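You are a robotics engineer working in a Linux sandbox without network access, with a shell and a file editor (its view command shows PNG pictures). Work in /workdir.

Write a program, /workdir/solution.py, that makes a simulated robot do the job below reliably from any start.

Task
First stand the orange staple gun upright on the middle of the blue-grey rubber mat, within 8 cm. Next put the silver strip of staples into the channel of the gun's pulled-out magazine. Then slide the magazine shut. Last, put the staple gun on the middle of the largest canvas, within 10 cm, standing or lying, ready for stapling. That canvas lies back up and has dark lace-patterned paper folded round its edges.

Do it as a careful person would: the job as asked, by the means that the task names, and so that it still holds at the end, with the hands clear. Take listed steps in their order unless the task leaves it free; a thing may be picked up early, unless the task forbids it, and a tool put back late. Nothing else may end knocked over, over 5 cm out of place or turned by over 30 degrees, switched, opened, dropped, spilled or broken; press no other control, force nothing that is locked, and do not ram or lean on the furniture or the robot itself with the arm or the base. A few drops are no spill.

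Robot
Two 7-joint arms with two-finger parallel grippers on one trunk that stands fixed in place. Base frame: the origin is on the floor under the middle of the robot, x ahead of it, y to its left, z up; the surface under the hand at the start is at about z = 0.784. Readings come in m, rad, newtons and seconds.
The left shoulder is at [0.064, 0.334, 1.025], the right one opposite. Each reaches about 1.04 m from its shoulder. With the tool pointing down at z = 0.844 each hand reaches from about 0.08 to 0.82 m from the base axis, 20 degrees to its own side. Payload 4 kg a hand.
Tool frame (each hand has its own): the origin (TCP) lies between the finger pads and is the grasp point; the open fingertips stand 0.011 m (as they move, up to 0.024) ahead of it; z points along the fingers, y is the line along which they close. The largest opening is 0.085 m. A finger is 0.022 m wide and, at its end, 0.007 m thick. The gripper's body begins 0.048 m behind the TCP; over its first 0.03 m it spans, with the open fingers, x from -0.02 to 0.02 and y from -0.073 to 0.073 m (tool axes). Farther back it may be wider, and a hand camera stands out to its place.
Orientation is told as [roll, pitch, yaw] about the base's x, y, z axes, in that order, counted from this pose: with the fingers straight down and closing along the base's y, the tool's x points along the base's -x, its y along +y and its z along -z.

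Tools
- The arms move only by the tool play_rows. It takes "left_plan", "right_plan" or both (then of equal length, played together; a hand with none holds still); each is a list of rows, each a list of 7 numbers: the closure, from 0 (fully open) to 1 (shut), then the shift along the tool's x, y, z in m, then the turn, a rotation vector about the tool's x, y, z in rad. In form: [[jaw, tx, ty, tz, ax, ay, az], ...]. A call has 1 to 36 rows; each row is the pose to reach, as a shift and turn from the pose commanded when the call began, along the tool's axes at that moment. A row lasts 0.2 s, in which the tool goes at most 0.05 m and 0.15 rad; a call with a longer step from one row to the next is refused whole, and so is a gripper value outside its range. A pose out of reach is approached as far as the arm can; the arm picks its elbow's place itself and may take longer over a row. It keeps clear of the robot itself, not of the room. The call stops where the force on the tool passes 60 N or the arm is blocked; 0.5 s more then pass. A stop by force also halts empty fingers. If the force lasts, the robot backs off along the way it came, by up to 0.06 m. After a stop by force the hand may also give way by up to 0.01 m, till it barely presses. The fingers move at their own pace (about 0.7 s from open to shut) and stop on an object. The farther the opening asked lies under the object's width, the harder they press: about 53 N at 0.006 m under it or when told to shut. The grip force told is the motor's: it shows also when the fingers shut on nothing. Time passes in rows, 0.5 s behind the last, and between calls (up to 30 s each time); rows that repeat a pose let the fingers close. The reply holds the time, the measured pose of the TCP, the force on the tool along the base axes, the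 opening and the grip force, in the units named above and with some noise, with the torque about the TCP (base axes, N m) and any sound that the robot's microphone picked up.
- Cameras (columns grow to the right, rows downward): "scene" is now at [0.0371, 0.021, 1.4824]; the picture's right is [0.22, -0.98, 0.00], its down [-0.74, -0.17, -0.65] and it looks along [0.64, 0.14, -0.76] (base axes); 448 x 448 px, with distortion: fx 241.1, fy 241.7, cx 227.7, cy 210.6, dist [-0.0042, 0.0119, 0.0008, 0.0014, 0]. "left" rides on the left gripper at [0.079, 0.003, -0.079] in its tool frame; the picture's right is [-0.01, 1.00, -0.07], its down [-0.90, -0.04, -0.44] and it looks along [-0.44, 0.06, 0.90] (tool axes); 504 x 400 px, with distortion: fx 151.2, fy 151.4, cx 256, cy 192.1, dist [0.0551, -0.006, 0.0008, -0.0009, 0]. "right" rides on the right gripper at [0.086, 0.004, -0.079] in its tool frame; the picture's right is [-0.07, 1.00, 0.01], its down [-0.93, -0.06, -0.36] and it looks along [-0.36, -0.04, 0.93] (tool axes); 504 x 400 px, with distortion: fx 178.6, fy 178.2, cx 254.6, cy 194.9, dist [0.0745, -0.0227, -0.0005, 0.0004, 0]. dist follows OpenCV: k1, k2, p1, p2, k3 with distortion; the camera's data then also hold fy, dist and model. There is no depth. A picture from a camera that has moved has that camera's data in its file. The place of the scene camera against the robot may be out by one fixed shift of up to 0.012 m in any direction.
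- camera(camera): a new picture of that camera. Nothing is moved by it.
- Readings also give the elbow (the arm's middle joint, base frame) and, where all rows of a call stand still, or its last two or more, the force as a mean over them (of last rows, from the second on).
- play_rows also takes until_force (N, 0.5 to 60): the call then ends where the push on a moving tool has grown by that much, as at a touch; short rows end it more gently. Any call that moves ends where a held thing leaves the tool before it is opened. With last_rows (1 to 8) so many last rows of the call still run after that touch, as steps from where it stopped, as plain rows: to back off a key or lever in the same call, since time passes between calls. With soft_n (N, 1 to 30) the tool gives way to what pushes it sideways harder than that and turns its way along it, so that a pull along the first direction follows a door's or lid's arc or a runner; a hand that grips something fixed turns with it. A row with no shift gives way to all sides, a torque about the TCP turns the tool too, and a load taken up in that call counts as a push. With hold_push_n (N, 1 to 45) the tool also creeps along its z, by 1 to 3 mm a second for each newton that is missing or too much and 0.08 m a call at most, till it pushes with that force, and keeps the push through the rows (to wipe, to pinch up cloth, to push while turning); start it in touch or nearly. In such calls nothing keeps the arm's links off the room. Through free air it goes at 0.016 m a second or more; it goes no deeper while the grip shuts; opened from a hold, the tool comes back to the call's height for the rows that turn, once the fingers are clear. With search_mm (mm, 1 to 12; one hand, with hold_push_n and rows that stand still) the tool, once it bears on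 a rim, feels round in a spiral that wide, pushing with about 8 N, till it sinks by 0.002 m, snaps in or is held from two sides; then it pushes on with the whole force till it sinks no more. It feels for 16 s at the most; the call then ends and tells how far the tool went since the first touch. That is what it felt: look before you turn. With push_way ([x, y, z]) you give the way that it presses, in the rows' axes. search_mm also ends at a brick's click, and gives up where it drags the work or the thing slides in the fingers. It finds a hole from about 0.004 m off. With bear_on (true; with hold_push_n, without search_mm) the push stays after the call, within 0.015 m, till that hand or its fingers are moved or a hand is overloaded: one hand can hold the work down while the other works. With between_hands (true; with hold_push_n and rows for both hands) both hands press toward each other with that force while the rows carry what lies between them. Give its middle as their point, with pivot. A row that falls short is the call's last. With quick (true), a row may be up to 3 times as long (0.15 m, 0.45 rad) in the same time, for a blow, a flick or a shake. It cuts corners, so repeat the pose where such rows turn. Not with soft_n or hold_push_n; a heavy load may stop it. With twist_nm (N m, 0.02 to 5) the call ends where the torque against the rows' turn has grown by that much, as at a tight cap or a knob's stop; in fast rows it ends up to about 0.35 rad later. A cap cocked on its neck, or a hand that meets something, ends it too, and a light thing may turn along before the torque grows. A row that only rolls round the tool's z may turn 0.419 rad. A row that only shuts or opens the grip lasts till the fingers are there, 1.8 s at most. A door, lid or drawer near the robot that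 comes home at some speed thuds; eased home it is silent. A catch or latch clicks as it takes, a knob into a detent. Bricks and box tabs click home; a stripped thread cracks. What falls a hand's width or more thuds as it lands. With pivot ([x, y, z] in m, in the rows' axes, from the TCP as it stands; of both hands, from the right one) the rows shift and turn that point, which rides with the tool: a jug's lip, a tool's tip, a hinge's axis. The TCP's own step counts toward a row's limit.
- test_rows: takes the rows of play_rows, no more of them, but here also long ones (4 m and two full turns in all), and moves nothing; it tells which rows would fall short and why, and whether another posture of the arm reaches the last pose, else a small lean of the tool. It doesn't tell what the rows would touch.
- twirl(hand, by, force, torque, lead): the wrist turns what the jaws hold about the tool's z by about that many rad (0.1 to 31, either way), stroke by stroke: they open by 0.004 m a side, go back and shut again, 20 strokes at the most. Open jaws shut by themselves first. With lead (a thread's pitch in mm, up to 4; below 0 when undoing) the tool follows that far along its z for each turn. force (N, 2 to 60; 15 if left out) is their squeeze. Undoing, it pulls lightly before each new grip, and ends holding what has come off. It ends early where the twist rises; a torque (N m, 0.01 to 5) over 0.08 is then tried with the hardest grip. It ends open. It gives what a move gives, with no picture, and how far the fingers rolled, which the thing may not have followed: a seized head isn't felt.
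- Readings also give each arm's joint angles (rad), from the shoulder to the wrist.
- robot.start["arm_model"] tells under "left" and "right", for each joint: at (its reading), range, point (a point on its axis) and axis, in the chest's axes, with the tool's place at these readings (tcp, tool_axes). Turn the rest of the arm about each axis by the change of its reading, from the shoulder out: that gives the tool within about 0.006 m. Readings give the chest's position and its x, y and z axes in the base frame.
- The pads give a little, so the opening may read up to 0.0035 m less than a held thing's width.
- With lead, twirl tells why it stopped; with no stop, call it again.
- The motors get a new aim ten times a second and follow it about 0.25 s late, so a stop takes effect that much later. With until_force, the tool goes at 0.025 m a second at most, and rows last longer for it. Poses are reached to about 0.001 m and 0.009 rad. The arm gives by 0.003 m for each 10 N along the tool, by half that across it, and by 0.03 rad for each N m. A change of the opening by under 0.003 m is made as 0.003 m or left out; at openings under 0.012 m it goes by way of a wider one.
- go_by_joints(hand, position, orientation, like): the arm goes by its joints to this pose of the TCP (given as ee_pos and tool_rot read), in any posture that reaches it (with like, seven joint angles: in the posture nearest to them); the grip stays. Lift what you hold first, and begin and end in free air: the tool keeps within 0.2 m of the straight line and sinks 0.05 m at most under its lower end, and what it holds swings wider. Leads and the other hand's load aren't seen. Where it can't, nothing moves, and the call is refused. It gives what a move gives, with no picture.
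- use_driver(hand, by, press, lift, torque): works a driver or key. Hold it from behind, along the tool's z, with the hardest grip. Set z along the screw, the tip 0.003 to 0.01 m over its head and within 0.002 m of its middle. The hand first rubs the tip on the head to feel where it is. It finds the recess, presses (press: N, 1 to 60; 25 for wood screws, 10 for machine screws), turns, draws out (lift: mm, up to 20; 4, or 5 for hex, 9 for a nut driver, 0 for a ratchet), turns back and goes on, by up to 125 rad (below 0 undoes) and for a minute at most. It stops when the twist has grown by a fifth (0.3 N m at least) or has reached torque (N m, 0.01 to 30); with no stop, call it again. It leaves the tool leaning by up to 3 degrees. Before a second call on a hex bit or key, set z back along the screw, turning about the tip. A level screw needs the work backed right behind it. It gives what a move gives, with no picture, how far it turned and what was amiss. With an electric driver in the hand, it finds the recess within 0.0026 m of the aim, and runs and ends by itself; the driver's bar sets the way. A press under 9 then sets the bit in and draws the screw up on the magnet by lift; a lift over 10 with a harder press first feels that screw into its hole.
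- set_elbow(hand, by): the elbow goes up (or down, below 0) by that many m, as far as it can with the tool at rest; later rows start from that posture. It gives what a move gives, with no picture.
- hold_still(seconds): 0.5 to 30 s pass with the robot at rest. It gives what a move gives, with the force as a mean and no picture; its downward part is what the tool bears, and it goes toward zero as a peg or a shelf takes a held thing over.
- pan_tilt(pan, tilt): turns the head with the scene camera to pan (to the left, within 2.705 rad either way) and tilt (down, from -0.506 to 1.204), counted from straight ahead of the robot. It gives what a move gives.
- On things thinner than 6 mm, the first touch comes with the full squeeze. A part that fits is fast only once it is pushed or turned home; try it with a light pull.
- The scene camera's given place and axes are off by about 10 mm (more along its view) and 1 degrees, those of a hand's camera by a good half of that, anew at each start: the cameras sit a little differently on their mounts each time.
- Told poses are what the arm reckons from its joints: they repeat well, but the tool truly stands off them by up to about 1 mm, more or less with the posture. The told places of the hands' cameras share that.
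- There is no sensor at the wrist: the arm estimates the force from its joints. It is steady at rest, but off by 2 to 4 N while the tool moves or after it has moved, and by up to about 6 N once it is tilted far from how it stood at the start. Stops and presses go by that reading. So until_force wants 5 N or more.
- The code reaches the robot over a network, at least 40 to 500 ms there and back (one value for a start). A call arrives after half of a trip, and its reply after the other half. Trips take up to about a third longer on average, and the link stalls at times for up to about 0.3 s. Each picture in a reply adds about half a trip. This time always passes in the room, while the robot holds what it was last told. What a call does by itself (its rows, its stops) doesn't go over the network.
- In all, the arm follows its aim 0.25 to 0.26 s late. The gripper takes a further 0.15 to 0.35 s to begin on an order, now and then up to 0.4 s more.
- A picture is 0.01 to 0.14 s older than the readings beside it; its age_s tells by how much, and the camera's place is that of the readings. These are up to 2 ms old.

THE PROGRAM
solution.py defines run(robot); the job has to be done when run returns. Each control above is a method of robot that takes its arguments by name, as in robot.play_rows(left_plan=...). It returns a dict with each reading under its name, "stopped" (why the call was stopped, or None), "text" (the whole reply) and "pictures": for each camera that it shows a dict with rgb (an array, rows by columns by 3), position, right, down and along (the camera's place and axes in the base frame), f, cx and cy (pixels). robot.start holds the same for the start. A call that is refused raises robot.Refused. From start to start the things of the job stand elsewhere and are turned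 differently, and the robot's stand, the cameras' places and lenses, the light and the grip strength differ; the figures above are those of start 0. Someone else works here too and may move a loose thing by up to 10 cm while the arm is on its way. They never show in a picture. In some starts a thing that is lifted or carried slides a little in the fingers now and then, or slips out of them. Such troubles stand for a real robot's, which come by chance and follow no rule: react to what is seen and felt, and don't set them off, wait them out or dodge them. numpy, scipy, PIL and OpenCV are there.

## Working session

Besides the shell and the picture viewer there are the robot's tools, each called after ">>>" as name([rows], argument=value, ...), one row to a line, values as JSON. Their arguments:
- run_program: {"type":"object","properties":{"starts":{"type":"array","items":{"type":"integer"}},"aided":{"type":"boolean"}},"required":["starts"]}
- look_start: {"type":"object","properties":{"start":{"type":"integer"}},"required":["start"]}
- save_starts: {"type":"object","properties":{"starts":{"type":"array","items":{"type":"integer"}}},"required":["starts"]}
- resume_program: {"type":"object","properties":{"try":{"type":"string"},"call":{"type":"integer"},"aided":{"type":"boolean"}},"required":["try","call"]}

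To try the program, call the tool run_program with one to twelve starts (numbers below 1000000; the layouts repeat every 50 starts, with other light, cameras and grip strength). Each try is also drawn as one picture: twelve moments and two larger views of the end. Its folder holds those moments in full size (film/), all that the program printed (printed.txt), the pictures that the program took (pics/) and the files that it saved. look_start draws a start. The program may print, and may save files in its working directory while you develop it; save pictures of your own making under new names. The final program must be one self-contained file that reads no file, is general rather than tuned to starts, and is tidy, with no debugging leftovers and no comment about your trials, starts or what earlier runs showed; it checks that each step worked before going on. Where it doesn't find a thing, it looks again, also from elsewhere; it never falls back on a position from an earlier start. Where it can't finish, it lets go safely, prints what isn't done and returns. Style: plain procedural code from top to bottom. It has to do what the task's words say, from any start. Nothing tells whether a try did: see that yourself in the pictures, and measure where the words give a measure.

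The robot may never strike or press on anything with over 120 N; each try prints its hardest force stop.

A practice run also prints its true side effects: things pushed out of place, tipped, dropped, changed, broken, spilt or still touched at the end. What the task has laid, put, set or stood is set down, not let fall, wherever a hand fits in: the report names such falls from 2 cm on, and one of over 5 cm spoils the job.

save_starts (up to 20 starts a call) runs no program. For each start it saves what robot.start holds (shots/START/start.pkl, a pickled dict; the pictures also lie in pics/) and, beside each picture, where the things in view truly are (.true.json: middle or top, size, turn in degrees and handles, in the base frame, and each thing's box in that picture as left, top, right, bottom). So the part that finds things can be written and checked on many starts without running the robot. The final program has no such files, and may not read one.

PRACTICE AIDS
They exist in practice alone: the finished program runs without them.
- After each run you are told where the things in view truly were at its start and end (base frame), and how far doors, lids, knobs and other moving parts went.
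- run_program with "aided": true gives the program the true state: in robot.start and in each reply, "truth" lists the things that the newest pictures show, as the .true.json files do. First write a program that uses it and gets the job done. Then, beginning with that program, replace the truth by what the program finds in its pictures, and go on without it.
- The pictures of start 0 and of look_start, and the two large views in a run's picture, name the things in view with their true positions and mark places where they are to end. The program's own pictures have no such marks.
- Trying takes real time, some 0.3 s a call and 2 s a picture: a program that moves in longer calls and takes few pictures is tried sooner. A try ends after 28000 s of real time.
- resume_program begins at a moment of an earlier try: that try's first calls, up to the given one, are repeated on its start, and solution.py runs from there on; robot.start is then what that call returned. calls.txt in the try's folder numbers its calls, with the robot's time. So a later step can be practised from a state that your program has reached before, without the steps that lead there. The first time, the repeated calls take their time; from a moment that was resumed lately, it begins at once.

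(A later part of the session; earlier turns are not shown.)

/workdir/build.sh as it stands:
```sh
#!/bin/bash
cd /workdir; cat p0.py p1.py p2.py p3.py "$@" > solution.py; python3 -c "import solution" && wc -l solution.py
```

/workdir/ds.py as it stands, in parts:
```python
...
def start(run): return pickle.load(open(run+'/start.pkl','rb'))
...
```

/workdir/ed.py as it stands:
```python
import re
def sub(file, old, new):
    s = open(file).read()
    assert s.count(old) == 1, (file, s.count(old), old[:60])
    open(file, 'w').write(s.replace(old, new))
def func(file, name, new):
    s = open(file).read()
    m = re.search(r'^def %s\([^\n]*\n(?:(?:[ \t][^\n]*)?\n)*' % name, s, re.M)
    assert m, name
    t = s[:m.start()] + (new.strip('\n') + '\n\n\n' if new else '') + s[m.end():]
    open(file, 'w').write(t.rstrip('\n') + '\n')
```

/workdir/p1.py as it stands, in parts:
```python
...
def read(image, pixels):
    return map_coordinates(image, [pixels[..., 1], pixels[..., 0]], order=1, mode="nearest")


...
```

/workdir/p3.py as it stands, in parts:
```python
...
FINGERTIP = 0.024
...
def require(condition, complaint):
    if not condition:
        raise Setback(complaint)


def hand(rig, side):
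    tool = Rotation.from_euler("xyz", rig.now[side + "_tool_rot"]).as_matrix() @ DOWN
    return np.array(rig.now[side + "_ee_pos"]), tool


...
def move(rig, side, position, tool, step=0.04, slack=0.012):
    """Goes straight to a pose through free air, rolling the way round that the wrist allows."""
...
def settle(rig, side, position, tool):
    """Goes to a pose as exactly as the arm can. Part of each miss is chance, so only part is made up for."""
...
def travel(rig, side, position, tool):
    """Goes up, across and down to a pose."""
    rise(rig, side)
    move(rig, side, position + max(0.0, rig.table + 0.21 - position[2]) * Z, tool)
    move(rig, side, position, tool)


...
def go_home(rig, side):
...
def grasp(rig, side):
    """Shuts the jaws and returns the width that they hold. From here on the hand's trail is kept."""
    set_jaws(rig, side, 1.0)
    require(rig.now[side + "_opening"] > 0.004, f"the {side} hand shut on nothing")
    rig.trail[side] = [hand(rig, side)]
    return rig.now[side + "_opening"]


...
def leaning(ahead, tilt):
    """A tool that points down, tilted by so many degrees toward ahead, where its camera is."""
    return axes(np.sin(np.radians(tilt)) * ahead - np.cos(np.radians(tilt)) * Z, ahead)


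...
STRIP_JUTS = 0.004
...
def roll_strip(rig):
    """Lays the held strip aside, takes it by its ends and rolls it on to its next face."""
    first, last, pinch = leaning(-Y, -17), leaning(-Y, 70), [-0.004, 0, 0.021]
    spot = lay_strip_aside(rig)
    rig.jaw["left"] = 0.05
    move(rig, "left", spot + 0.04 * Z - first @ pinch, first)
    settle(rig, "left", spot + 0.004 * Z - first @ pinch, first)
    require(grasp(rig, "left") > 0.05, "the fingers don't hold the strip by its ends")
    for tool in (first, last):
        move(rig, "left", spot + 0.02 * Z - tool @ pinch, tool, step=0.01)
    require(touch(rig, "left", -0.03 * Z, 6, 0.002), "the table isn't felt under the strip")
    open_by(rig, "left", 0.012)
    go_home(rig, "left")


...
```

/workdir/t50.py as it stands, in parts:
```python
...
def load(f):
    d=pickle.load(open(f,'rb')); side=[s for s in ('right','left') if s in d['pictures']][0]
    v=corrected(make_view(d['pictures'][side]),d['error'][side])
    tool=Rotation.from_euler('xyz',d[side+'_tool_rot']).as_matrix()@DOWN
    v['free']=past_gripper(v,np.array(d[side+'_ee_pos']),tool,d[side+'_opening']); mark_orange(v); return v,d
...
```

```bash
cd /workdir && python3 -c "
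from PIL import Image
import glob
a=Image.open('runs/068_start40241/p_a.png').crop((150,200,290,310)).resize((560,440),Image.LANCZOS)
names=['255_left','258_left','266_left','274_left','280_left','286_left','294_left','300_left','336_left','342_left','371_left','377_left','412_right','415_right']
W=Image.new('RGB',(504*4,400*4))
W.paste(a.resize((504,400)),(0,0))
from PIL import ImageDraw
for i,n in enumerate(names):
    im=Image.open(f'runs/067_start40241/pics/{n}.png').convert('RGB')
    ImageDraw.Draw(im).text((5,5),n,fill=(255,255,0))
    W.paste(im,(504*((i+1)%4),400*((i+1)//4)))
W.save('v/a.png')
"; grep -n "camera" runs/067_start40241/calls.txt | awk '{print $1}' | cut -d: -f2 | tr '\n' ' '
```

```text
5 8 11 14 17 20 25 28 31 34 37 42 45 48 53 56 59 62 75 80 83 84 85 86 91 92 93 94 97 98 99 100 121 126 129 130 131 132 137 138 139 140 143 144 145 146 169 170 171 172 175 176 177 178 215 220 223 224 225 226 231 232 233 234 238 239 240 241 244 245 246 247 250 251 252 253 257 258 259 260 263 264 265 266 296 297 298 299 302 303 304 305 330 331 332 333 336 337 338 339 369 372 375 378 383 391 394 399 402 405 408 421 426 429 430 431 432 437 438 439 440 444 445 446 447 450 451 452 453 456 457 458 459 463 464 465 466 469 470 471 472 499 500 501 502 505 506 507 508 539 540 541 542 545 546 547 548 579 580 581 582 585 586 587 588 616 617 618 619 622 623 624 625 641 642 643 644 653 656 657 658 659 664 680 683 686 691 710 
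```

View /workdir/v/a.png

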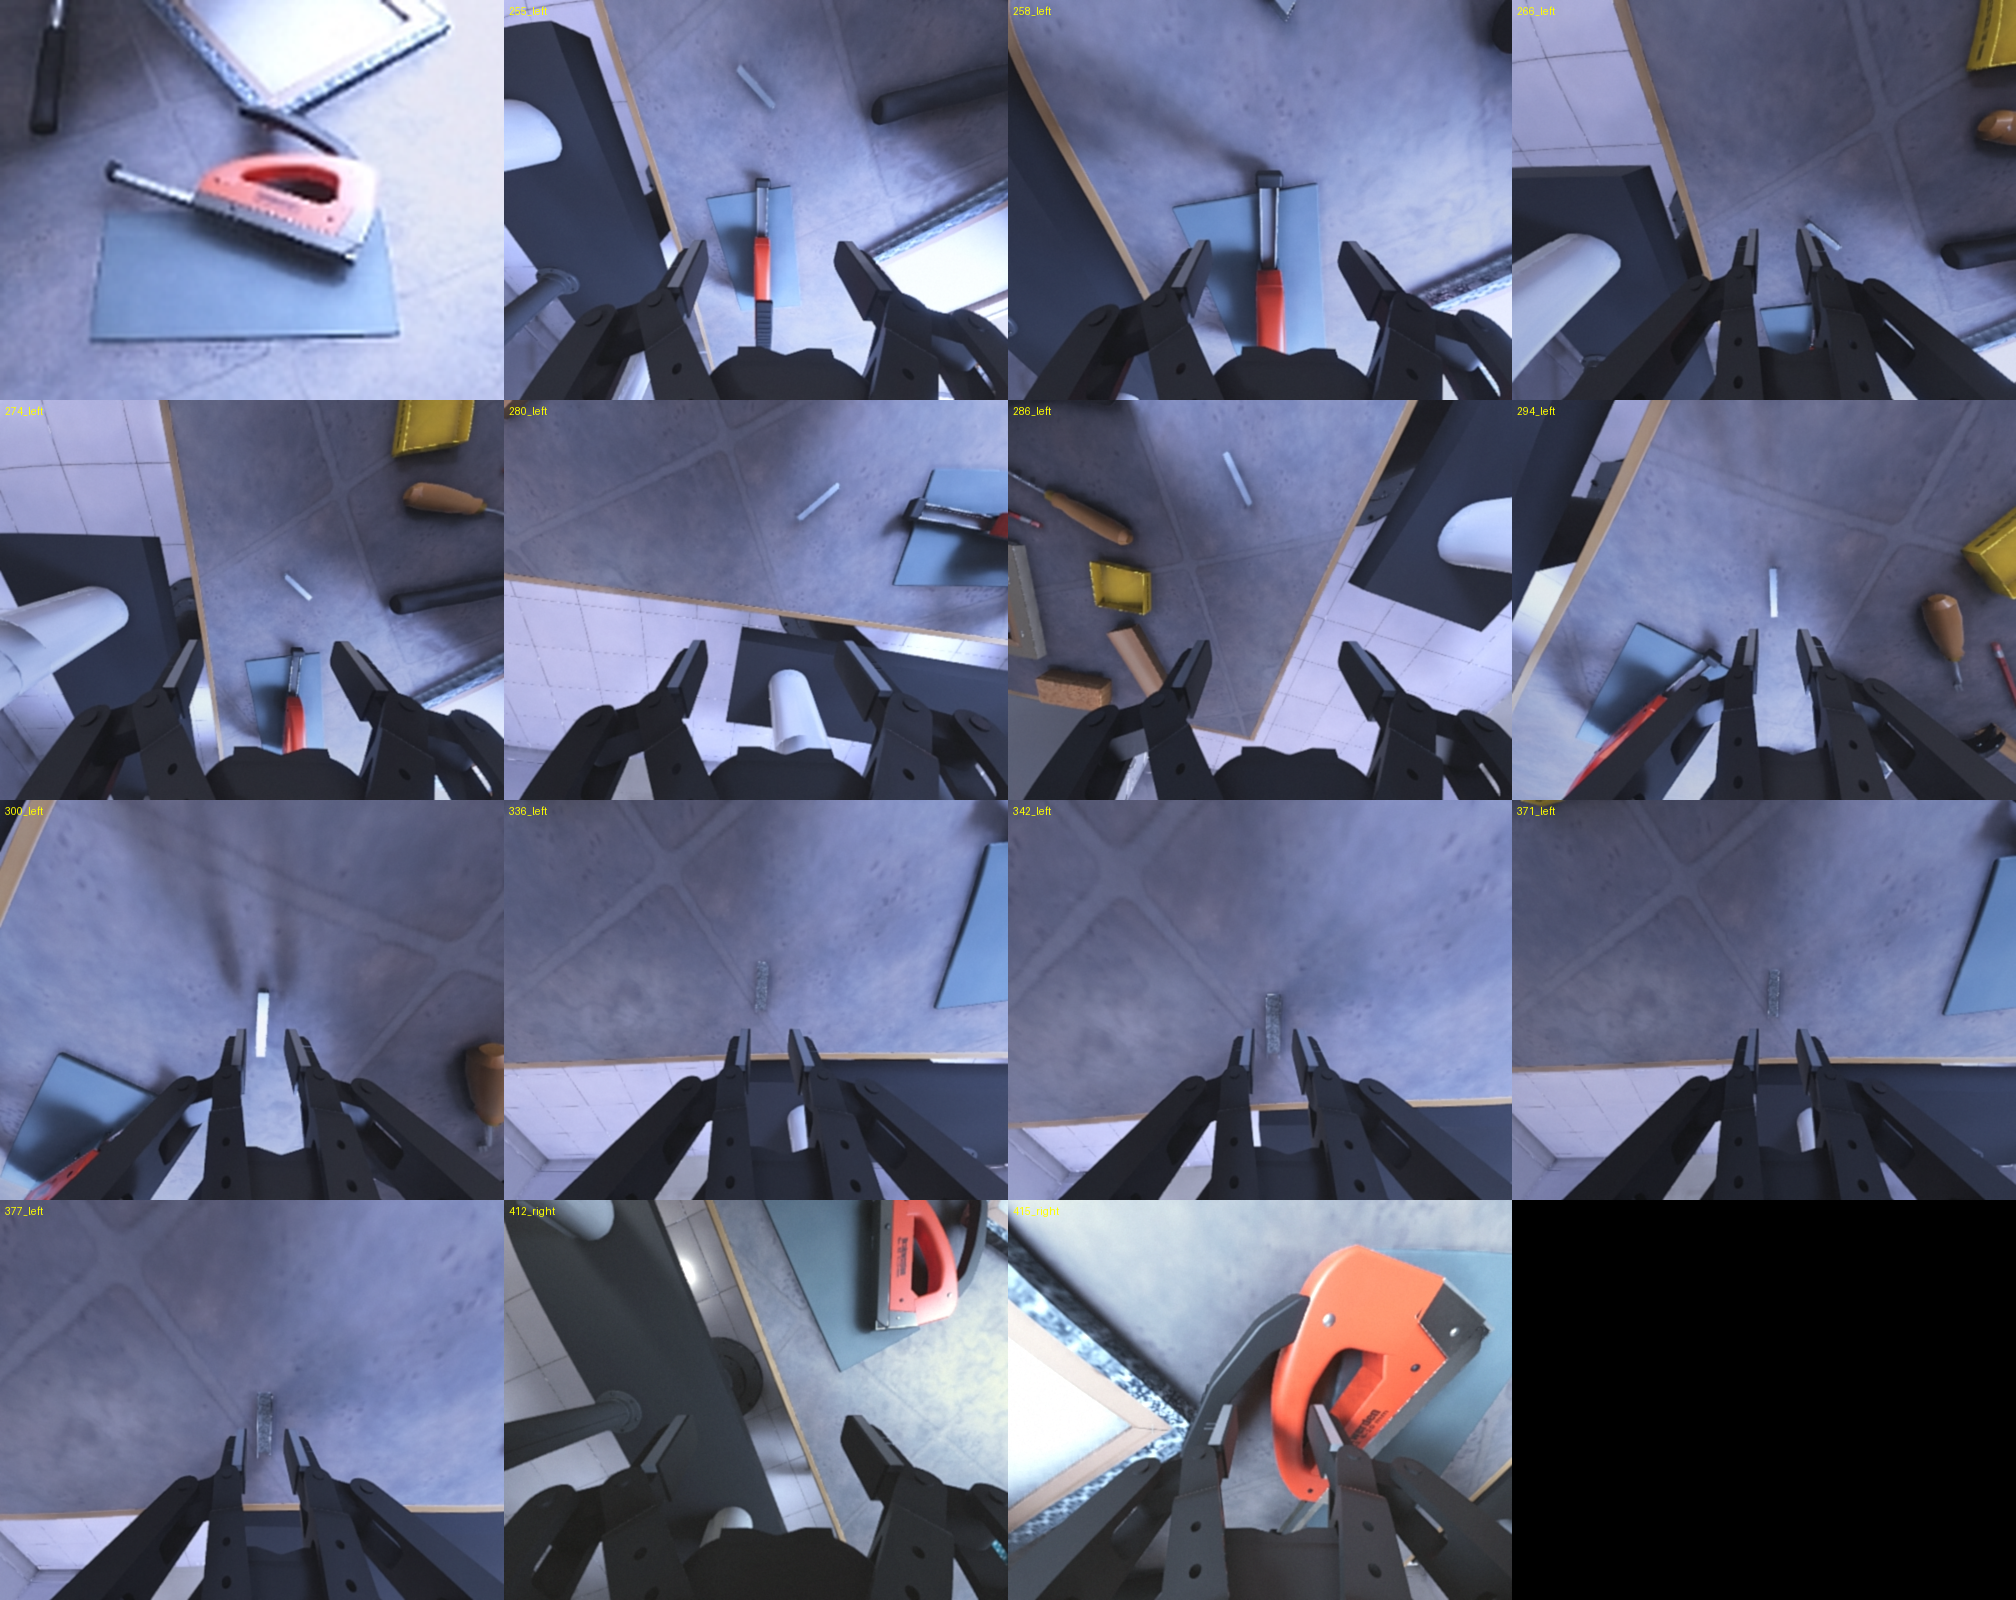

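```bash
cd /workdir && cat e16.py; cat dbg.py | head -60; sed -n 336,480p p3.py
```

```text
def show(rig, tag):
    r = rig.robot.camera(camera='scene')
    cv2.imwrite('p_%s.png' % tag, r['pictures']['scene']['rgb'][..., ::-1])
    print(tag, rig.now['left_ee_pos'], rig.now['left_tool_rot'], rig.now['left_joint angles'], rig.now['left_elbow'])
def do_job(rig):
    SPY.rig = rig; SPY.stack.append('x'); rig.table = 0.774
    rig.now = rig.robot.hold_still(seconds=0.5)
    show(rig, 'a')
    by_joints(rig, 'left', *HOME['left'])
    print(rig.now['text'][:600])
    show(rig, 'b')


import pickle, time, traceback
np.set_printoptions(precision=4, suppress=True, linewidth=220)
def _f(x):
    if isinstance(x, dict): return 'view%s' % x.get('n', '') if 'rgb' in x else 'dict'
    if isinstance(x, (tuple, list)): return '(' + ' '.join(_f(y) for y in x) + ')'
    if isinstance(x, np.ndarray):
        if x.shape == (3, 3): return 'rpy' + str(np.round(Rotation.from_matrix(x).as_euler('xyz', degrees=True), 1))
        return str(x) if x.size < 9 else 'arr%d' % len(x)
    if isinstance(x, float): return '%.4f' % x
    return str(x)
class Spy:
    def __init__(s, robot): s.r = robot; s.start = robot.start; s.Refused = robot.Refused; s.n = 0; s.last = robot.start; s.stack = []
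    def __getattr__(s, name):
        def call(**kw):
            if 'HOOK' in globals(): HOOK(s, name, kw)
            try: r = getattr(s.r, name)(**kw)
            except s.Refused as e: print('REFUSED', name, {k: v for k, v in kw.items() if 'plan' not in k}, e); raise
            s.n += 1
            if name == 'camera':
                d = dict(s.last); d.update(r); d['error'] = dict(s.rig.error); d['table'] = s.rig.table
                pickle.dump(d, open('s%03d_%s.pkl' % (s.n, s.stack[-1] if s.stack else ''), 'wb'))
                if 'truth' in r:
                    t = r['truth']; T = {x['name']: x for x in (t.get('things', t) if isinstance(t, dict) else t)}
                    o = ''
                    if all(k in T for k in ('staple gun', 'staple magazine', 'staple gun lever')):
                        U = unit(T['staple magazine']['axis']); V = unit(np.cross(U, T['staple gun lever']['axis']))
                        o += _f((np.array(T['staple gun']['centre']) - 0.0595 * V, np.column_stack([U, np.cross(V, U), V])))
                    for k in ('strip of staples', 'silicone iron rest', 'large canvas'):
                        if k in T: o += ' %s %s %s/%s' % (k[:5], T[k]['centre'], T[k]['yaw'], T[k].get('tilt'))
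                    print('   %d pic %s TRUE %s' % (s.n, kw['camera'], o))
                return r
            s.last = r
            h = kw.get('hand') or ('left' if 'left_plan' in kw else 'right' if 'right_plan' in kw else None)
            if h and name != 'test_rows':
                print('   %d %s %s t%.0f %s F%s o%.4f/%.0f q%s el%.2f %s %s %s' % (s.n, name[:6], h[0].upper(), r['time_s'], r[h + '_ee_pos'], r[h + '_ft_force'], r[h + '_opening'], r[h + '_finger_force'], np.round(r[h + '_joint angles'], 2), r[h + '_elbow'][2], kw.get('until_force', ''), (r['stopped'] or '')[:70], [x for x in r['text'].split('\n') if 'heard' in x] or ''))
            return r
        return call
def _wrap(name):
    g = globals(); f = g[name]
    def w(*a, **k):
        if a and isinstance(a[0], SimpleNamespace): SPY.rig = a[0]
        SPY.stack.append(name); t = time.process_time()
        try: r = f(*a, **k)
        finally: SPY.stack.pop()
        print('>', '/'.join(SPY.stack[-1:] + [name]), _f(r), '%.1fs' % (time.process_time() - t)); return r
    g[name] = w
for _n in '''survey calibrate search_gun fit_resting_gun find_rectangle find_strips centre_on_channel speckle_in_channel channel_end clear_channel lay_strip_aside pull_magazine find_gun find_flat_thing follow place_on_mat place_on_canvas
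 crown_is_up free_spot roll_strip come_up_to_gun check_grip leave_gun look_into_channel hover_over_strip find_strip take_strip seat_strip shut_magazine put_gun_on_canvas let_go do_job'''.split(): _wrap(_n)
_fit = fit_gun
def fit_gun(*a, **k):
    r = _fit(*a, **k)
    if SPY.stack[-1] != 'fit_resting_gun': print('> fit', SPY.stack[-1], _f(r), 'guess', _f(a[1]))
    return r
_frg = fit_resting_gun
def fit_resting_gun(view, guess):
    if SPY.stack[-1] != 'search_gun': return _frg(view, guess)
    import io, contextlib
    with contextlib.redirect_stdout(io.StringIO()): return _frg(view, guess)
def come_up_to_gun(rig, grip, short):
    """Brings the right hand just short of a grip, and makes sure that the gun is still there."""
    for _ in range(3):
        position, tool = compose(rig.gun, grip)
        move(rig, "right", position - short * tool[:, 2], tool)
        rig.gun, match = fit_resting_gun(picture(rig, "right"), rig.gun)
        require(match > 0.68, "the gun is no longer where it was seen")
        if norm(at(rig.gun, grip[0]) - position) < 0.004:
            break


def grip_gun(rig, grip, width):
    blocked = touch(rig, "right", at(rig.gun, grip[0]) - hand(rig, "right")[0], 10, 0.005)
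    require(not blocked or norm(at(rig.gun, grip[0]) - hand(rig, "right")[0]) < 0.004, "the fingers met something")
    require(abs(grasp(rig, "right") - width) < 0.007, "the fingers didn't get round the gun")
    rig.grip = grip


def held_gun(rig):
    return compose(hand(rig, "right"), inverse(rig.grip))


def check_grip(rig):
    """Looks how the handle sits in the fingers now. Returns whether it has stayed put."""
    view = picture(rig, "right")
    before = held_gun(rig)
    gun, match = fit_gun(view, before, [0.008, 0.008, 0.003, 0.15, 0.08, 0.15], at(rig.grip, [0, 0, 0.005]))
    if match < 0.6:
        return True
    rig.grip = compose(inverse(gun), hand(rig, "right"))
    return norm(gun[0] - before[0]) < 0.007 and norm(turn_of(gun[1] @ before[1].T)) < 0.07


def carry_to(rig, origin, frame):
    move(rig, "right", *compose((origin, frame), rig.grip), step=0.025)


def lower_gun(rig, place):
    require(touch(rig, "right", (place[0][2] - 0.015 - held_gun(rig)[0][2]) * Z, 7, 0.003), "nothing bears the gun")
    rig.gun = held_gun(rig)


def leave_gun(rig, spare):
    release(rig, "right", spare)
    for side in HOME:
        go_home(rig, side)


def handle_grip(gun):
    """The grip on the lying gun's handle from straight above."""
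    side = upper_side(gun)
    return np.array([0.008, side * 0.013, 0.09]), axes(-side * Y, side * np.array([-0.906, 0, 0.423]))


def base_grip(gun):
    """The grip on the lying gun's base, with the fingers slanting away from the robot so that they reach far."""
    side, away = upper_side(gun), np.sign((gun[0] - SHOULDER) @ gun[1][:, 0])
    return np.array([-0.012, side * 0.012, 0.0235]), axes([0.79 * away, -0.62 * side, 0], side * Y)


def open_round_handle(rig, grip):
    """Opens the fingers while they go back to where they first took the handle; farther up they catch on the lever."""
    rear, stages = rig.gun[1][:, 0], np.linspace(0.65, 0.46, 6)
    for _ in range(4):
        back = rig.gun[1] @ ((grip[0] - within(rig.gun, hand(rig, "right")[0])) * [1, 0, 1])
        if abs(back @ rear) < 0.006:
            return set_jaws(rig, "right", stages[-1])
        for closure in stages:
            rig.jaw["right"], rig.trail["right"] = min(closure, rig.jaw["right"]), []
            play(rig, "right", back / len(stages))
        dragged = rig.gun[0] + flat(back) / 2, rig.gun[1]
        rig.gun, _ = fit_gun(picture(rig, "right"), dragged, [0.01, 0.003, 0.002, 0.02, 0.02, 0.03])
    raise Setback("a finger is caught under the lever")


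def stand_up_by_handle(rig, place):
    """Takes the lying gun by its handle, rolls it upright and stands it at a place."""
    grip, frame = handle_grip(rig.gun), axes(Z, upper_side(rig.gun) * Y)
    rig.jaw["right"] = 0.48
    come_up_to_gun(rig, grip, 0.045)
    grip_gun(rig, grip, THICKNESS)
    play(rig, "right", 0.04 * Z, step=0.02)
    check_grip(rig)
    for stage in (([0.505, -0.19, rig.table + 0.04], turn(np.pi / 4 * Y) @ frame),
                  ([0.563, max(-0.11, place[0][1] - 0.11), rig.table + 0.045], frame),
                  (place[0] + 0.039 * Z, place[1])):
        for _ in range(3):
            carry_to(rig, *stage)
            if check_grip(rig):
                break
    lower_gun(rig, place)
    open_round_handle(rig, grip)
    leave_gun(rig, 0.0)


def level_elbow(rig):
    """Keeps the right elbow just under shoulder height: clear of the table, and with the wrist bent."""
    lack = SHOULDER[2] - 0.02 - rig.now["right_elbow"][2]
    if abs(lack) > 0.03:
        rig.now = rig.robot.set_elbow(hand="right", by=lack)


def elbow_out_posture(position, tool):
    """The posture for a pose of the right hand in which the elbow points outward, at shoulder height."""
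    wrist = position - HAND * tool[:, 2] - SHOULDER
    inward = np.arccos(np.clip((wrist @ wrist + FOREARM ** 2 - UPPER_ARM ** 2) / (2 * FOREARM * norm(wrist)), -1, 1))
    twist = float(np.arctan2(0.5, np.sin(azimuth(tool[:, 2]) - azimuth(wrist) - inward)))
    return position, tool, [-0.8, 1.55, -1.7, 2.0, twist, 0.8, 1.55 - twist]


def come_from_front(rig, grip):
    """Brings the right hand before the gun's near end, with the elbow out."""
    position, tool = compose(rig.gun, grip)
    short = 0.138 + grip[0][0] if stands(rig.gun) else 0.06
    before = flat(position - (short + 0.05) * tool[:, 2]) + (rig.table + 0.175) * Z
    for posture in (ELBOW_OUT, elbow_out_posture(before, tool)):
        by_joints(rig, "right", *posture)
    rig.jaw["right"] = 0.2
    level_elbow(rig)
    come_up_to_gun(rig, grip, short)
    level_elbow(rig)


def carry_level(rig, grip, place):
    """Takes the gun as it stands or lies, by a grip in which it hangs level, and sets it down at a place."""
    from_front = grip is not LEVER_FROM_ABOVE
    if from_front:
        come_from_front(rig, grip)
    else:
        rig.jaw["right"] = 0.2
        come_up_to_gun(rig, grip, 0.07)
    grip_gun(rig, grip, THICKNESS if stands(rig.gun) else BASE_HEIGHT)
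    play(rig, "right", 0.03 * Z, step=0.01)
    origin, frame = rig.gun
    swing = turn_of(place[1] @ frame.T)[2] * Z
    for rest in (1, 0.65, 0.3, 0):
        if from_front:
            level_elbow(rig)
        carry_to(rig, place[0] + rest * flat(origin - place[0]) + 0.055 * Z, turn(-rest * swing) @ place[1])
    lower_gun(rig, place)
    leave_gun(rig, 0.03 if stands(rig.gun) else 0.016)


# ---------------------------------------------------------------- working the magazine
```

```bash
cd /workdir && cat > e17.py <<'EOF'
def show(rig, tag):
    r = rig.robot.r.camera(camera='scene')
    cv2.imwrite('p_%s.png' % tag, r['pictures']['scene']['rgb'][..., ::-1])
    print(tag, rig.now['left_ee_pos'], rig.now['left_tool_rot'], rig.now['left_joint angles'], rig.now['left_elbow'])
def do_job(rig):
    SPY.rig = rig; SPY.stack.append('x'); rig.table = 0.774
    rig.now = rig.robot.hold_still(seconds=0.5)
    show(rig, 'a')
    position, tool = hand(rig, 'left')
    way = np.copysign(1, tool[0, 0]) * X
    spot = position - 0.06 * Z - 0.005 * way - (FINGERTIP + STRIP_JUTS) * Z
    first, last, pinch = leaning(-Y, -17), leaning(-Y, 70), [-0.004, 0, 0.021]
    rig.jaw["left"] = 0.05
    move(rig, "left", spot + 0.04 * Z - first @ pinch, first)
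    show(rig, 'b')
    settle(rig, "left", spot + 0.004 * Z - first @ pinch, first)
    show(rig, 'c')
    require(grasp(rig, "left") > 0.05, "the fingers don't hold the strip by its ends")
    for k, tool in enumerate((first, last)):
        move(rig, "left", spot + 0.02 * Z - tool @ pinch, tool, step=0.01)
        show(rig, 'd%d' % k)
EOF
./build.sh dbg.py e17.py
```

```text
1445 solution.py
```

>>> resume_program(try="067_start40241", call=281)

```text
start 40241: the program ran to its end; ended at 424 s after 15 calls; force stops 0; side effects: staple strip is still touched; picture: runs/069_start40241/film.png
truly, at the start (base frame, m): staple gun middle [0.549, -0.214, 0.789], turned 171.0 degrees; iron rest top [0.433, 0.092, 0.78], turned -171.0 degrees; strip of staples middle [0.437, 0.499, 0.778], turned -142.0 degrees; staple channel top [0.478, -0.074, 0.792], turned 171.0 degrees; staple magazine middle [0.481, -0.057, 0.792], slid to 0.0948 (shut 0.0, open 0.095); large canvas middle [0.839, 0.082, 0.783], turned -48.0 degrees; silicone iron rest middle [0.433, 0.092, 0.777], turned -171.0 degrees; staple gun lever middle [0.625, -0.2, 0.787], turned to -0.0 degrees (shut 0.0, open 27.0)
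truly, at the end (base frame, m): staple gun middle [0.53, 0.049, 0.797], turned -17.0 degrees; iron rest top [0.433, 0.092, 0.78], turned -171.0 degrees; strip of staples middle [0.36, 0.432, 0.795], turned 90.0 degrees; staple channel top [0.519, 0.205, 0.793], turned -17.0 degrees; staple magazine middle [0.528, 0.22, 0.794], slid to 0.095 (shut 0.0, open 0.095); large canvas middle [0.84, 0.085, 0.783], turned -47.0 degrees; staple box middle [0.557, 0.592, 0.784], turned -83.0 degrees; staple lifter middle [0.642, 0.495, 0.785], turned -10.0 degrees; pine offcut middle [0.508, 0.734, 0.784], turned -57.0 degrees; silicone iron rest middle [0.433, 0.092, 0.777], turned -171.0 degrees; pencil middle [0.758, 0.534, 0.778], turned -3.0 degrees
truly, parts that move: staple magazine slides from 0 (shut) to 95 (open) mm: 94.8 at the start, 94.8 to 95 on the way, 95 at the end; staple gun lever turns from 0 (shut) to 27 (open) degrees: -0 at the start, -0 to -0 on the way, -0 at the end
```

```bash
cd /workdir && cat runs/069_start40241/printed.txt | cut -c1-230; python3 -c "
from PIL import Image
W=Image.new('RGB',(600*3,500*2))
for i,n in enumerate(['a','b','c','d0','d1']):
    W.paste(Image.open(f'runs/069_start40241/p_{n}.png').crop((0,130,300,380)).resize((600,500),Image.LANCZOS),(600*(i%3),500*(i//3)))
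W.save('v/a.png')"
```

```text
a [0.3549, 0.4305, 0.8616] [-0.001, 0.002, -0.002] [0.642, 1.004, 1.738, 2.234, -1.018, 1.351, -1.562] [0.3538, 0.125, 1.245]
   2 play_r L t412 [0.3604, 0.4199, 0.8324] F[1.3, -2.5, -0.4] o0.0812/0 q[ 0.72  1.73  2.26  2.32 -1.21  1.87 -3.07] el0.95   
b [0.3604, 0.4199, 0.8324] [-0.002, -0.3, 1.574] [0.724, 1.726, 2.26, 2.318, -1.208, 1.873, -3.068] [0.3811, 0.067, 0.955]
   3 play_r L t414 [0.3598, 0.421, 0.7967] F[1.1, -1.6, -0.8] o0.0812/0 q[ 0.68  1.89  2.29  2.35 -1.31  2.   -3.07] el0.89   
   4 play_r L t414 [0.3598, 0.4208, 0.7968] F[1.4, -1.7, -0.9] o0.0812/0 q[ 0.68  1.89  2.29  2.35 -1.31  2.   -3.07] el0.89   
   5 play_r L t415 [0.3601, 0.4206, 0.7971] F[0.9, -1.6, -0.6] o0.0812/0 q[ 0.68  1.89  2.29  2.34 -1.3   2.01 -3.07] el0.89   
   6 play_r L t416 [0.3601, 0.4206, 0.7958] F[0.1, -1.5, -0.6] o0.0812/0 q[ 0.68  1.89  2.29  2.35 -1.31  2.   -3.07] el0.89   
   7 play_r L t417 [0.3601, 0.4205, 0.7971] F[0.4, -1.4, -1.0] o0.0812/0 q[ 0.68  1.89  2.29  2.35 -1.31  2.   -3.07] el0.89   
c [0.3601, 0.4205, 0.7971] [-0.004, -0.295, 1.573] [0.679, 1.89, 2.292, 2.351, -1.307, 2.005, -3.067] [0.38, 0.0929, 0.8878]
   8 play_r L t419 [0.36, 0.4205, 0.7972] F[0.7, -1.0, -0.8] o0.0600/61 q[ 0.68  1.89  2.29  2.35 -1.31  2.   -3.06] el0.89   
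   9 play_r L t420 [0.36, 0.4209, 0.8124] F[2.0, -0.9, -1.4] o0.0600/61 q[ 0.69  1.82  2.28  2.34 -1.26  1.95 -3.06] el0.92   
d0 [0.36, 0.4209, 0.8124] [0.002, -0.293, 1.574] [0.693, 1.815, 2.276, 2.335, -1.262, 1.95, -3.06] [0.383, 0.0819, 0.9182]
   10 play_r L t423 [0.3597, 0.4486, 0.8043] F[0.2, -3.2, -1.4] o0.0600/61 q[-0.49  1.29  0.76  1.61 -0.94  1.98 -2.94] el1.14   
d1 [0.3597, 0.4486, 0.8043] [-0.004, 1.217, 1.565] [-0.492, 1.286, 0.757, 1.613, -0.941, 1.976, -2.941] [0.414, 0.528, 1.1388]
END t 423.3 calls 10
                                                                                                                                                                                                                                      
```

View /workdir/v/a.png

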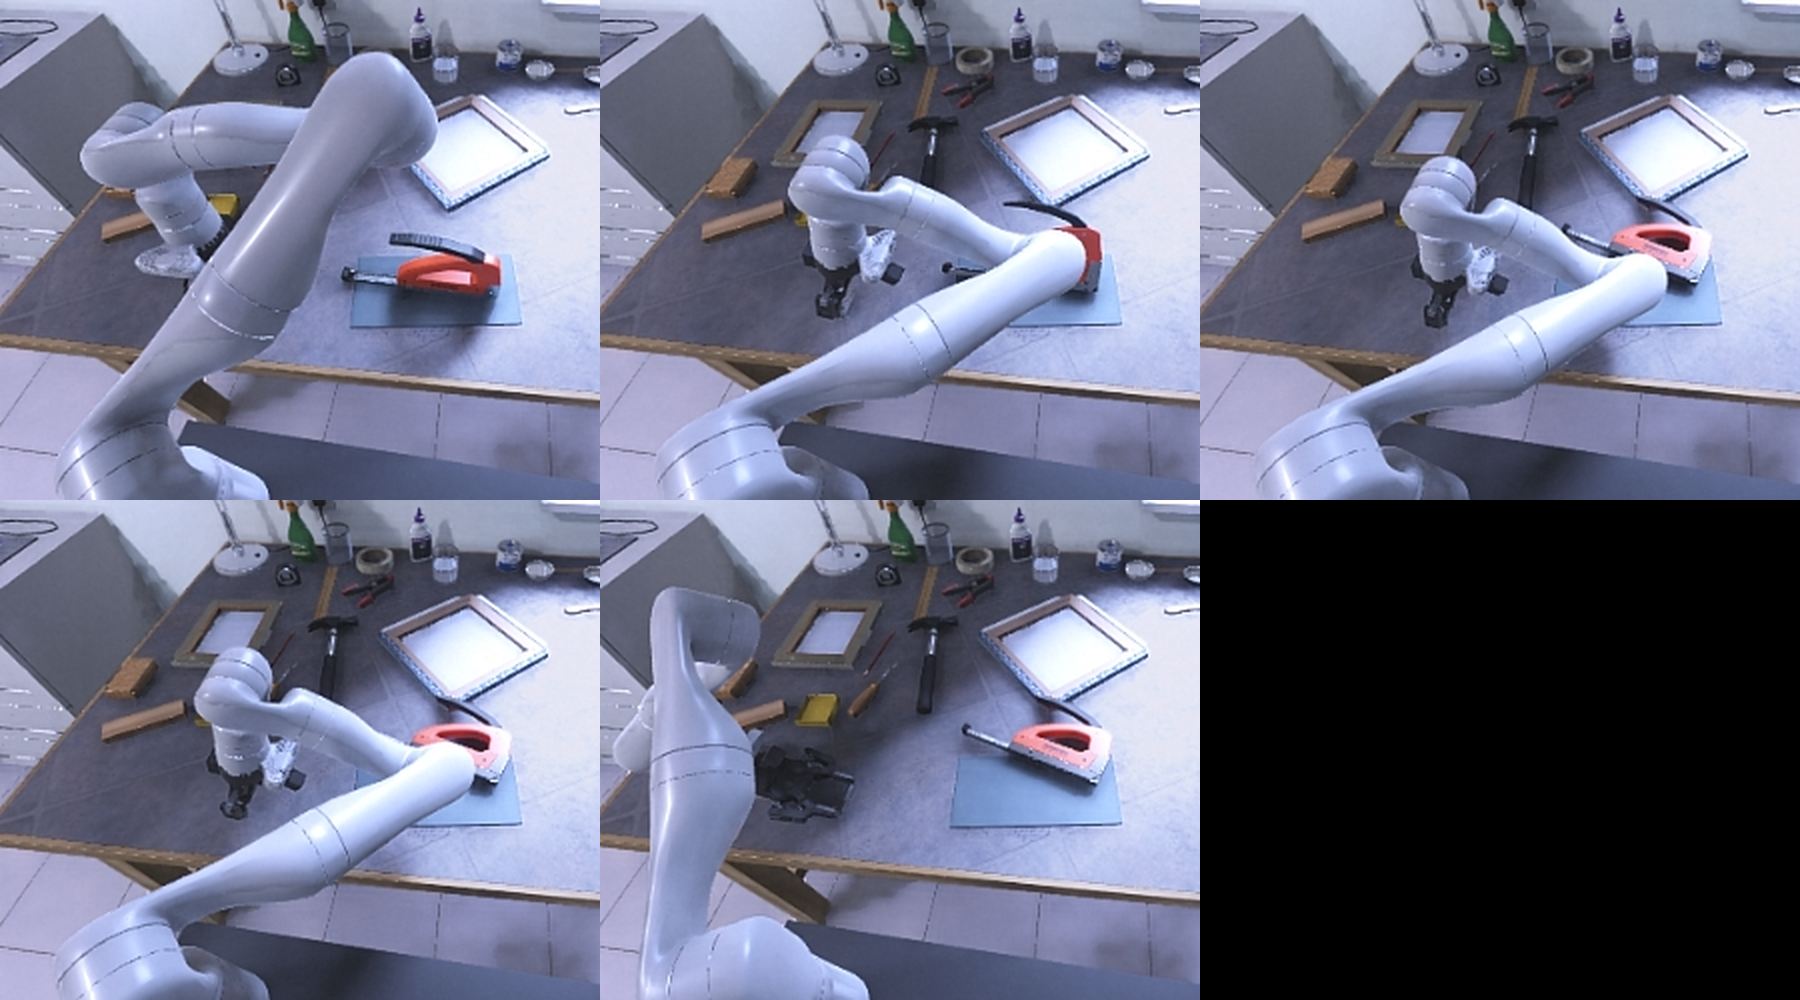

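```bash
cd /workdir && cat > t70.py <<'EOF'
import re,glob,sys
rows=[]
for f in sorted(glob.glob('runs/0[3-7]*/printed.txt')):
    L=open(f).read().split('\n'); best=None
    for i,l in enumerate(L):
        m=re.match(r'\s+(\d+) \w+ L t\d+ (\[.*?\]) .* q(\[.*?\]) el([\d.]+)',l)
        if m and (best is None or float(m[4])<best[0]):
            nxt=next((x for x in L[i:] if x.startswith('>')),'')
            best=(float(m[4]),m[1],m[2],m[3],nxt[:50])
    if best: rows.append((best,f))
rows.sort()
print(len(rows))
for b,f in rows[:40]: print(f[5:-12],*b)
EOF
python3 t70.py; python3 - <<'EOF'
import pickle
s=pickle.load(open('/workdir/runs/069_start40241/start.pkl','rb'))
print(s.keys())
import glob
s=pickle.load(open(sorted(glob.glob('/workdir/shots/*/start.pkl'))[0],'rb'))
for k,v in s['arm_model']['left'].items(): print(k,v)
EOF
```

```text
104
069_start40241 0.89 3 [0.3598, 0.421, 0.7967] [ 0.68  1.89  2.29  2.35 -1.31  2.   -3.07] 
058_start20510 0.95 412 [0.5001, 0.2684, 0.81] [-1.13  1.75 -1.42  1.61  0.52  1.04  1.54] > do_job/roll_strip None 0.1s
035_start5 0.99 160 [0.5403, 0.2698, 0.8203] [-1.04  1.67 -1.35  1.48  0.36  1.06  1.64] > x/roll_strip None 0.0s
059_start20304 1.02 223 [0.5007, 0.0893, 0.8073] [-0.79  1.59 -1.18  1.8   0.17  0.5   1.71] > x/roll_strip None 0.0s
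050_start259 1.03 304 [0.5803, 0.2688, 0.798] [-0.9   1.56 -1.13  1.32  0.08  1.09  1.87] > do_job/roll_strip None 0.1s
054_start7105 1.08 197 [0.5004, 0.2686, 0.8105] [-1.02  1.44 -0.98  1.61 -0.09  0.97  2.06] > do_job/roll_strip None 0.1s
033_start5 1.1 139 [0.5401, 0.2658, 0.8089] [-0.95  1.41 -1.1   1.54  0.13  0.93  1.79] > do_job/roll_strip None 0.1s
065_start35037 1.17 360 [0.3591, 0.4879, 0.8169] [-1.23  1.22 -0.44  1.47 -0.29  1.53  2.58] > do_job/roll_strip None 0.1s
065_start34317 1.26 101 [0.6858, 0.2452, 0.8237] [ 0.16  0.96  0.06  1.04 -0.05  1.14 -0.18] > do_job/take_strip True 4.7s
051_start5101 1.26 105 [0.6518, 0.2081, 0.7978] [ 0.44  0.97  0.5   1.21 -0.46  1.08 -1.52] > do_job/take_strip True 4.9s
057_start20817 1.26 98 [0.6867, 0.2449, 0.8236] [ 0.15  0.97  0.04  1.03 -0.04  1.14 -0.18] > do_job/take_strip True 5.3s
064_start32501 1.27 101 [0.6526, 0.2125, 0.7977] [ 0.35  0.95  0.33  1.2  -0.31  1.04 -1.6 ] > do_job/take_strip True 5.0s
054_start7001 1.27 113 [0.6514, 0.2123, 0.7978] [ 0.35  0.94  0.32  1.21 -0.3   1.03 -1.6 ] > do_job/take_strip True 5.0s
064_start32906 1.29 133 [0.5304, 0.0093, 0.8262] [ 0.88  0.87  0.55  1.35 -0.48  1.06 -1.83] > seat_strip/centre_on_channel (([ 0.5309 -0.1429 
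057_start21123 1.3 100 [0.5968, 0.139, 0.8091] [ 0.47  0.85  0.25  1.36 -0.23  0.96 -1.18] > do_job/take_strip True 5.4s
064_start32135 1.3 103 [0.5914, 0.2262, 0.7999] [ 0.46  0.84  0.48  1.49 -0.45  0.92 -2.22] > do_job/take_strip True 5.2s
038_start123 1.3 103 [0.5954, 0.1381, 0.8087] [ 0.45  0.85  0.2   1.36 -0.18  0.95 -1.22] > do_job/take_strip True 5.5s
057_start20406 1.3 126 [0.5302, 0.0132, 0.8299] [ 0.87  0.85  0.53  1.36 -0.45  1.04 -1.83] > do_job/seat_strip None 0.1s
050_start287 1.31 105 [0.5826, 0.1364, 0.8106] [ 0.43  0.82  0.14  1.41 -0.13  0.92 -0.18] > do_job/take_strip True 5.5s
054_start8037 1.31 106 [0.5884, 0.1369, 0.8101] [ 0.44  0.83  0.16  1.39 -0.14  0.93 -0.18] > take_strip/crown_is_up True 0.0s
051_start287 1.31 125 [0.5871, 0.1349, 0.8101] [ 0.42  0.83  0.13  1.39 -0.12  0.93 -0.2 ] > do_job/take_strip True 5.3s
057_start20713 1.31 175 [0.4587, 0.402, 0.8109] [ 2.12 -0.84  2.3   1.89  0.34  0.78 -1.49] > shut_magazine/leave_gun None 0.0s
034_start5 1.31 2 [0.535, 0.2499, 0.8561] [-0.39  0.84 -0.96  1.64  0.76  1.08  2.35] 
054_start7830 1.33 116 [0.4932, 0.097, 0.8229] [ 0.86  0.74  0.59  1.67 -0.51  0.89 -1.61] > do_job/seat_strip None 0.1s
038_start130 1.33 128 [0.4914, 0.0928, 0.8225] [ 0.88  0.74  0.6   1.67 -0.51  0.89 -1.64] > seat_strip/centre_on_channel (([ 0.4902 -0.0594 
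050_start276 1.33 130 [0.4798, 0.1952, 0.8299] [ 0.89  0.74  0.9   1.85 -0.72  0.92 -1.21] > do_job/seat_strip None 0.1s
050_start300 1.33 141 [0.4522, 0.3805, 0.8216] [ 0.13  0.74  0.8   1.93 -0.94  1.14 -0.37] > shut_magazine/leave_gun None 0.0s
063_start30726 1.33 145 [0.4754, 0.1945, 0.8298] [ 0.91  0.74  0.93  1.87 -0.75  0.93 -1.19] > do_job/seat_strip None 0.1s
057_start20000 1.33 151 [0.4534, 0.3802, 0.8217] [ 0.13  0.75  0.82  1.92 -0.94  1.17 -0.35] > shut_magazine/leave_gun None 0.0s
054_start7209 1.34 111 [0.4686, 0.1601, 0.8247] [ 0.88  0.7   0.76  1.85 -0.63  0.85 -1.38] > do_job/seat_strip None 0.1s
064_start33009 1.34 120 [0.4766, 0.1607, 0.8258] [ 0.88  0.71  0.77  1.83 -0.64  0.87 -1.32] > do_job/seat_strip None 0.1s
063_start30007 1.34 138 [0.4802, 0.3409, 0.8273] [ 0.18  0.72  0.71  1.87 -0.91  1.11 -0.53] > shut_magazine/leave_gun None 0.0s
064_start32400 1.34 144 [0.4504, 0.3785, 0.8219] [ 0.12  0.73  0.79  1.94 -0.93  1.13 -0.37] > shut_magazine/leave_gun None 0.0s
051_start5307 1.34 146 [0.4776, 0.342, 0.8281] [ 0.15  0.7   0.67  1.88 -0.89  1.09 -0.53] > let_go None 0.0s
050_start255 1.34 149 [0.5144, 0.1445, 0.8134] [ 0.62  0.72  0.38  1.68 -0.34  0.82 -1.6 ] > do_job/take_strip True 12.5s
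051_start5613 1.34 153 [0.4547, 0.4066, 0.8099] [-0.09  0.72  0.56  1.88 -0.81  1.04 -0.44] > shut_magazine/leave_gun None 0.0s
063_start30929 1.34 156 [0.425, 0.0837, 0.823] [ 1.11  0.71  0.8   1.86 -0.66  0.87 -1.54] > do_job/seat_strip None 0.1s
065_start34830 1.34 158 [0.487, 0.0978, 0.8234] [ 0.83  0.71  0.53  1.7  -0.45  0.85 -1.69] > do_job/seat_strip None 0.1s
065_start34113 1.34 160 [0.4581, 0.4059, 0.8091] [-0.1   0.72  0.53  1.88 -0.81  1.03 -0.44] > shut_magazine/leave_gun None 0.0s
032_start33 1.34 172 [0.5117, 0.2532, 0.8099] [ 0.09  0.73  0.27  1.75 -0.7   0.94 -0.78] > shut_magazine/leave_gun None 0.0s
dict_keys(['stopped', 'text', 'time_s', 'left_ee_pos', 'left_tool_rot', 'left_ft_force', 'left_wrist_torque', 'left_opening', 'left_finger_force', 'left_joint angles', 'left_elbow', 'right_ee_pos', 'right_tool_rot', 'right_ft_force', 'right_wrist_torque', 'right_opening', 'right_finger_force', 'right_joint angles', 'right_elbow', "left joints allow a turn about the tool's z of", 'chest position', 'chest axes', 'head pan, tilt', 'pictures', 'arm_model'])
at [0.75957, 0.3646, 1.10183, 1.62543, -0.33179, 1.35577, -2.75256]
range [[-3.05433, 3.05433], [-2.19911, 2.19911], [-3.05433, 3.05433], [0.03491, 2.53073], [-3.05433, 3.05433], [-2.04204, 2.04204], [-3.05433, 3.05433]]
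point [[0.06, 0.33, -0.1284], [0.0637, 0.3339, 0.0], [0.1225, 0.2868, 0.1965], [0.1788, 0.2294, 0.3911], [0.3693, 0.3006, 0.3448], [0.4652, 0.3395, 0.3224], [0.4655, 0.3394, 0.1549]]
axis [[0.0, 0.0, -1.0], [0.6886, 0.7251, 0.0], [0.2586, -0.2456, 0.9342], [-0.2931, 0.9016, 0.3182], [0.9049, 0.369, -0.212], [-0.3776, 0.926, -0.0001], [0.0013, 0.0004, -1.0]]
slides [False, False, False, False, False, False, False]
tcp [0.4657, 0.3395, 0.0129]
tool_axes [[-1.0, 0.0018, -0.0013], [0.0018, 1.0, 0.0004], [0.0013, 0.0004, -1.0]]
```

```bash
cd /workdir && PYTHONPATH=. python3 - <<'EOF'
from ed import sub
sub('p3.py','''    """Lays the held strip aside, takes it by its ends and rolls it on to its next face."""
    first, last, pinch = leaning(-Y, -17), leaning(-Y, 70), [-0.004, 0, 0.021]
    spot = lay_strip_aside(rig)
    rig.jaw["left"] = 0.05
    move(rig, "left", spot + 0.04 * Z - first @ pinch, first)
''','''    """Lays the held strip aside, takes it by its ends and rolls it on to its next face.
    The arm comes anew from its home posture, since a wrist at its limit would draw the elbow down on the gun."""
    first, last, pinch = leaning(-Y, -17), leaning(-Y, 70), [-0.004, 0, 0.021]
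    spot = lay_strip_aside(rig)
    go_home(rig, "left")
    rig.jaw["left"] = 0.05
    travel(rig, "left", spot + 0.04 * Z - first @ pinch, first)
''')
EOF
cat > e18.py <<'EOF'
def show(rig, tag):
    r = rig.robot.r.camera(camera='scene')
    cv2.imwrite('p_%s.png' % tag, r['pictures']['scene']['rgb'][..., ::-1])
    print(tag, rig.now['left_ee_pos'], rig.now['left_tool_rot'], rig.now['left_joint angles'], rig.now['left_elbow'])
def lay_strip_aside(rig):
    position, tool = hand(rig, 'left')
    way = np.copysign(1, tool[0, 0]) * X
    return position - 0.06 * Z - 0.005 * way - (FINGERTIP + STRIP_JUTS) * Z
_g = grasp
def grasp(rig, side):
    show(rig, 'b'); return _g(rig, side)
_o = open_by
def open_by(rig, side, spare):
    show(rig, 'c'); return _o(rig, side, spare)
def do_job(rig):
    SPY.rig = rig; SPY.stack.append('x'); rig.table = 0.774
    rig.now = rig.robot.hold_still(seconds=0.5)
    rig.jaw['left'] = 0.72
    show(rig, 'a')
    roll_strip(rig)
    show(rig, 'd')
    first, last, pinch = leaning(-Y, -17), leaning(-Y, 70), [-0.004, 0, 0.021]
    for x, y in ((0.36, 0.1), (0.36, 0.28), (0.36, 0.47), (0.47, 0.1), (0.47, 0.47), (0.58, 0.1), (0.58, 0.28), (0.58, 0.47)):
        spot = np.array([x, y, rig.table + 0.17])
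        print('SPOT', spot)
        travel(rig, "left", spot + 0.04 * Z - first @ pinch, first)
        move(rig, "left", spot + 0.02 * Z - first @ pinch, first, step=0.01)
        print('   ELBOW', rig.now['left_elbow'])
        move(rig, "left", spot + 0.02 * Z - last @ pinch, last, step=0.01)
        print('   ELBOW', rig.now['left_elbow'])
        go_home(rig, 'left')
EOF
./build.sh dbg.py e18.py
```

```text
1457 solution.py
```

>>> resume_program(try="067_start40241", call=281)

```text
start 40241: the program ran to its end; ended at 567 s after 69 calls; force stops 0; side effects: none; picture: runs/070_start40241/film.png
truly, at the start (base frame, m): staple gun middle [0.549, -0.214, 0.789], turned 171.0 degrees; iron rest top [0.433, 0.092, 0.78], turned -171.0 degrees; strip of staples middle [0.437, 0.499, 0.778], turned -142.0 degrees; staple channel top [0.478, -0.074, 0.792], turned 171.0 degrees; staple magazine middle [0.481, -0.057, 0.792], slid to 0.0948 (shut 0.0, open 0.095); large canvas middle [0.839, 0.082, 0.783], turned -48.0 degrees; silicone iron rest middle [0.433, 0.092, 0.777], turned -171.0 degrees; staple gun lever middle [0.625, -0.2, 0.787], turned to -0.0 degrees (shut 0.0, open 27.0)
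truly, at the end (base frame, m): staple gun middle [0.434, 0.068, 0.84], turned 0.0 degrees; iron rest top [0.433, 0.092, 0.78], turned -171.0 degrees; strip of staples middle [0.36, 0.435, 0.778], turned 91.0 degrees; staple channel top [0.435, 0.214, 0.783], turned 0.0 degrees; staple magazine middle [0.435, 0.231, 0.788], slid to 0.0948 (shut 0.0, open 0.095); large canvas middle [0.839, 0.082, 0.783], turned -48.0 degrees; staple box middle [0.557, 0.592, 0.784], turned -83.0 degrees; staple lifter middle [0.642, 0.495, 0.785], turned -10.0 degrees; pine offcut middle [0.508, 0.734, 0.784], turned -57.0 degrees; staple gun lever middle [0.434, 0.074, 0.916], turned to -0.0 degrees (shut 0.0, open 27.0)
truly, parts that move: staple magazine slides from 0 (shut) to 95 (open) mm: 94.8 at the start, 94.8 to 94.8 on the way, 94.8 at the end; staple gun lever turns from 0 (shut) to 27 (open) degrees: -0 at the start, -0 to -0 on the way, -0 at the end
```

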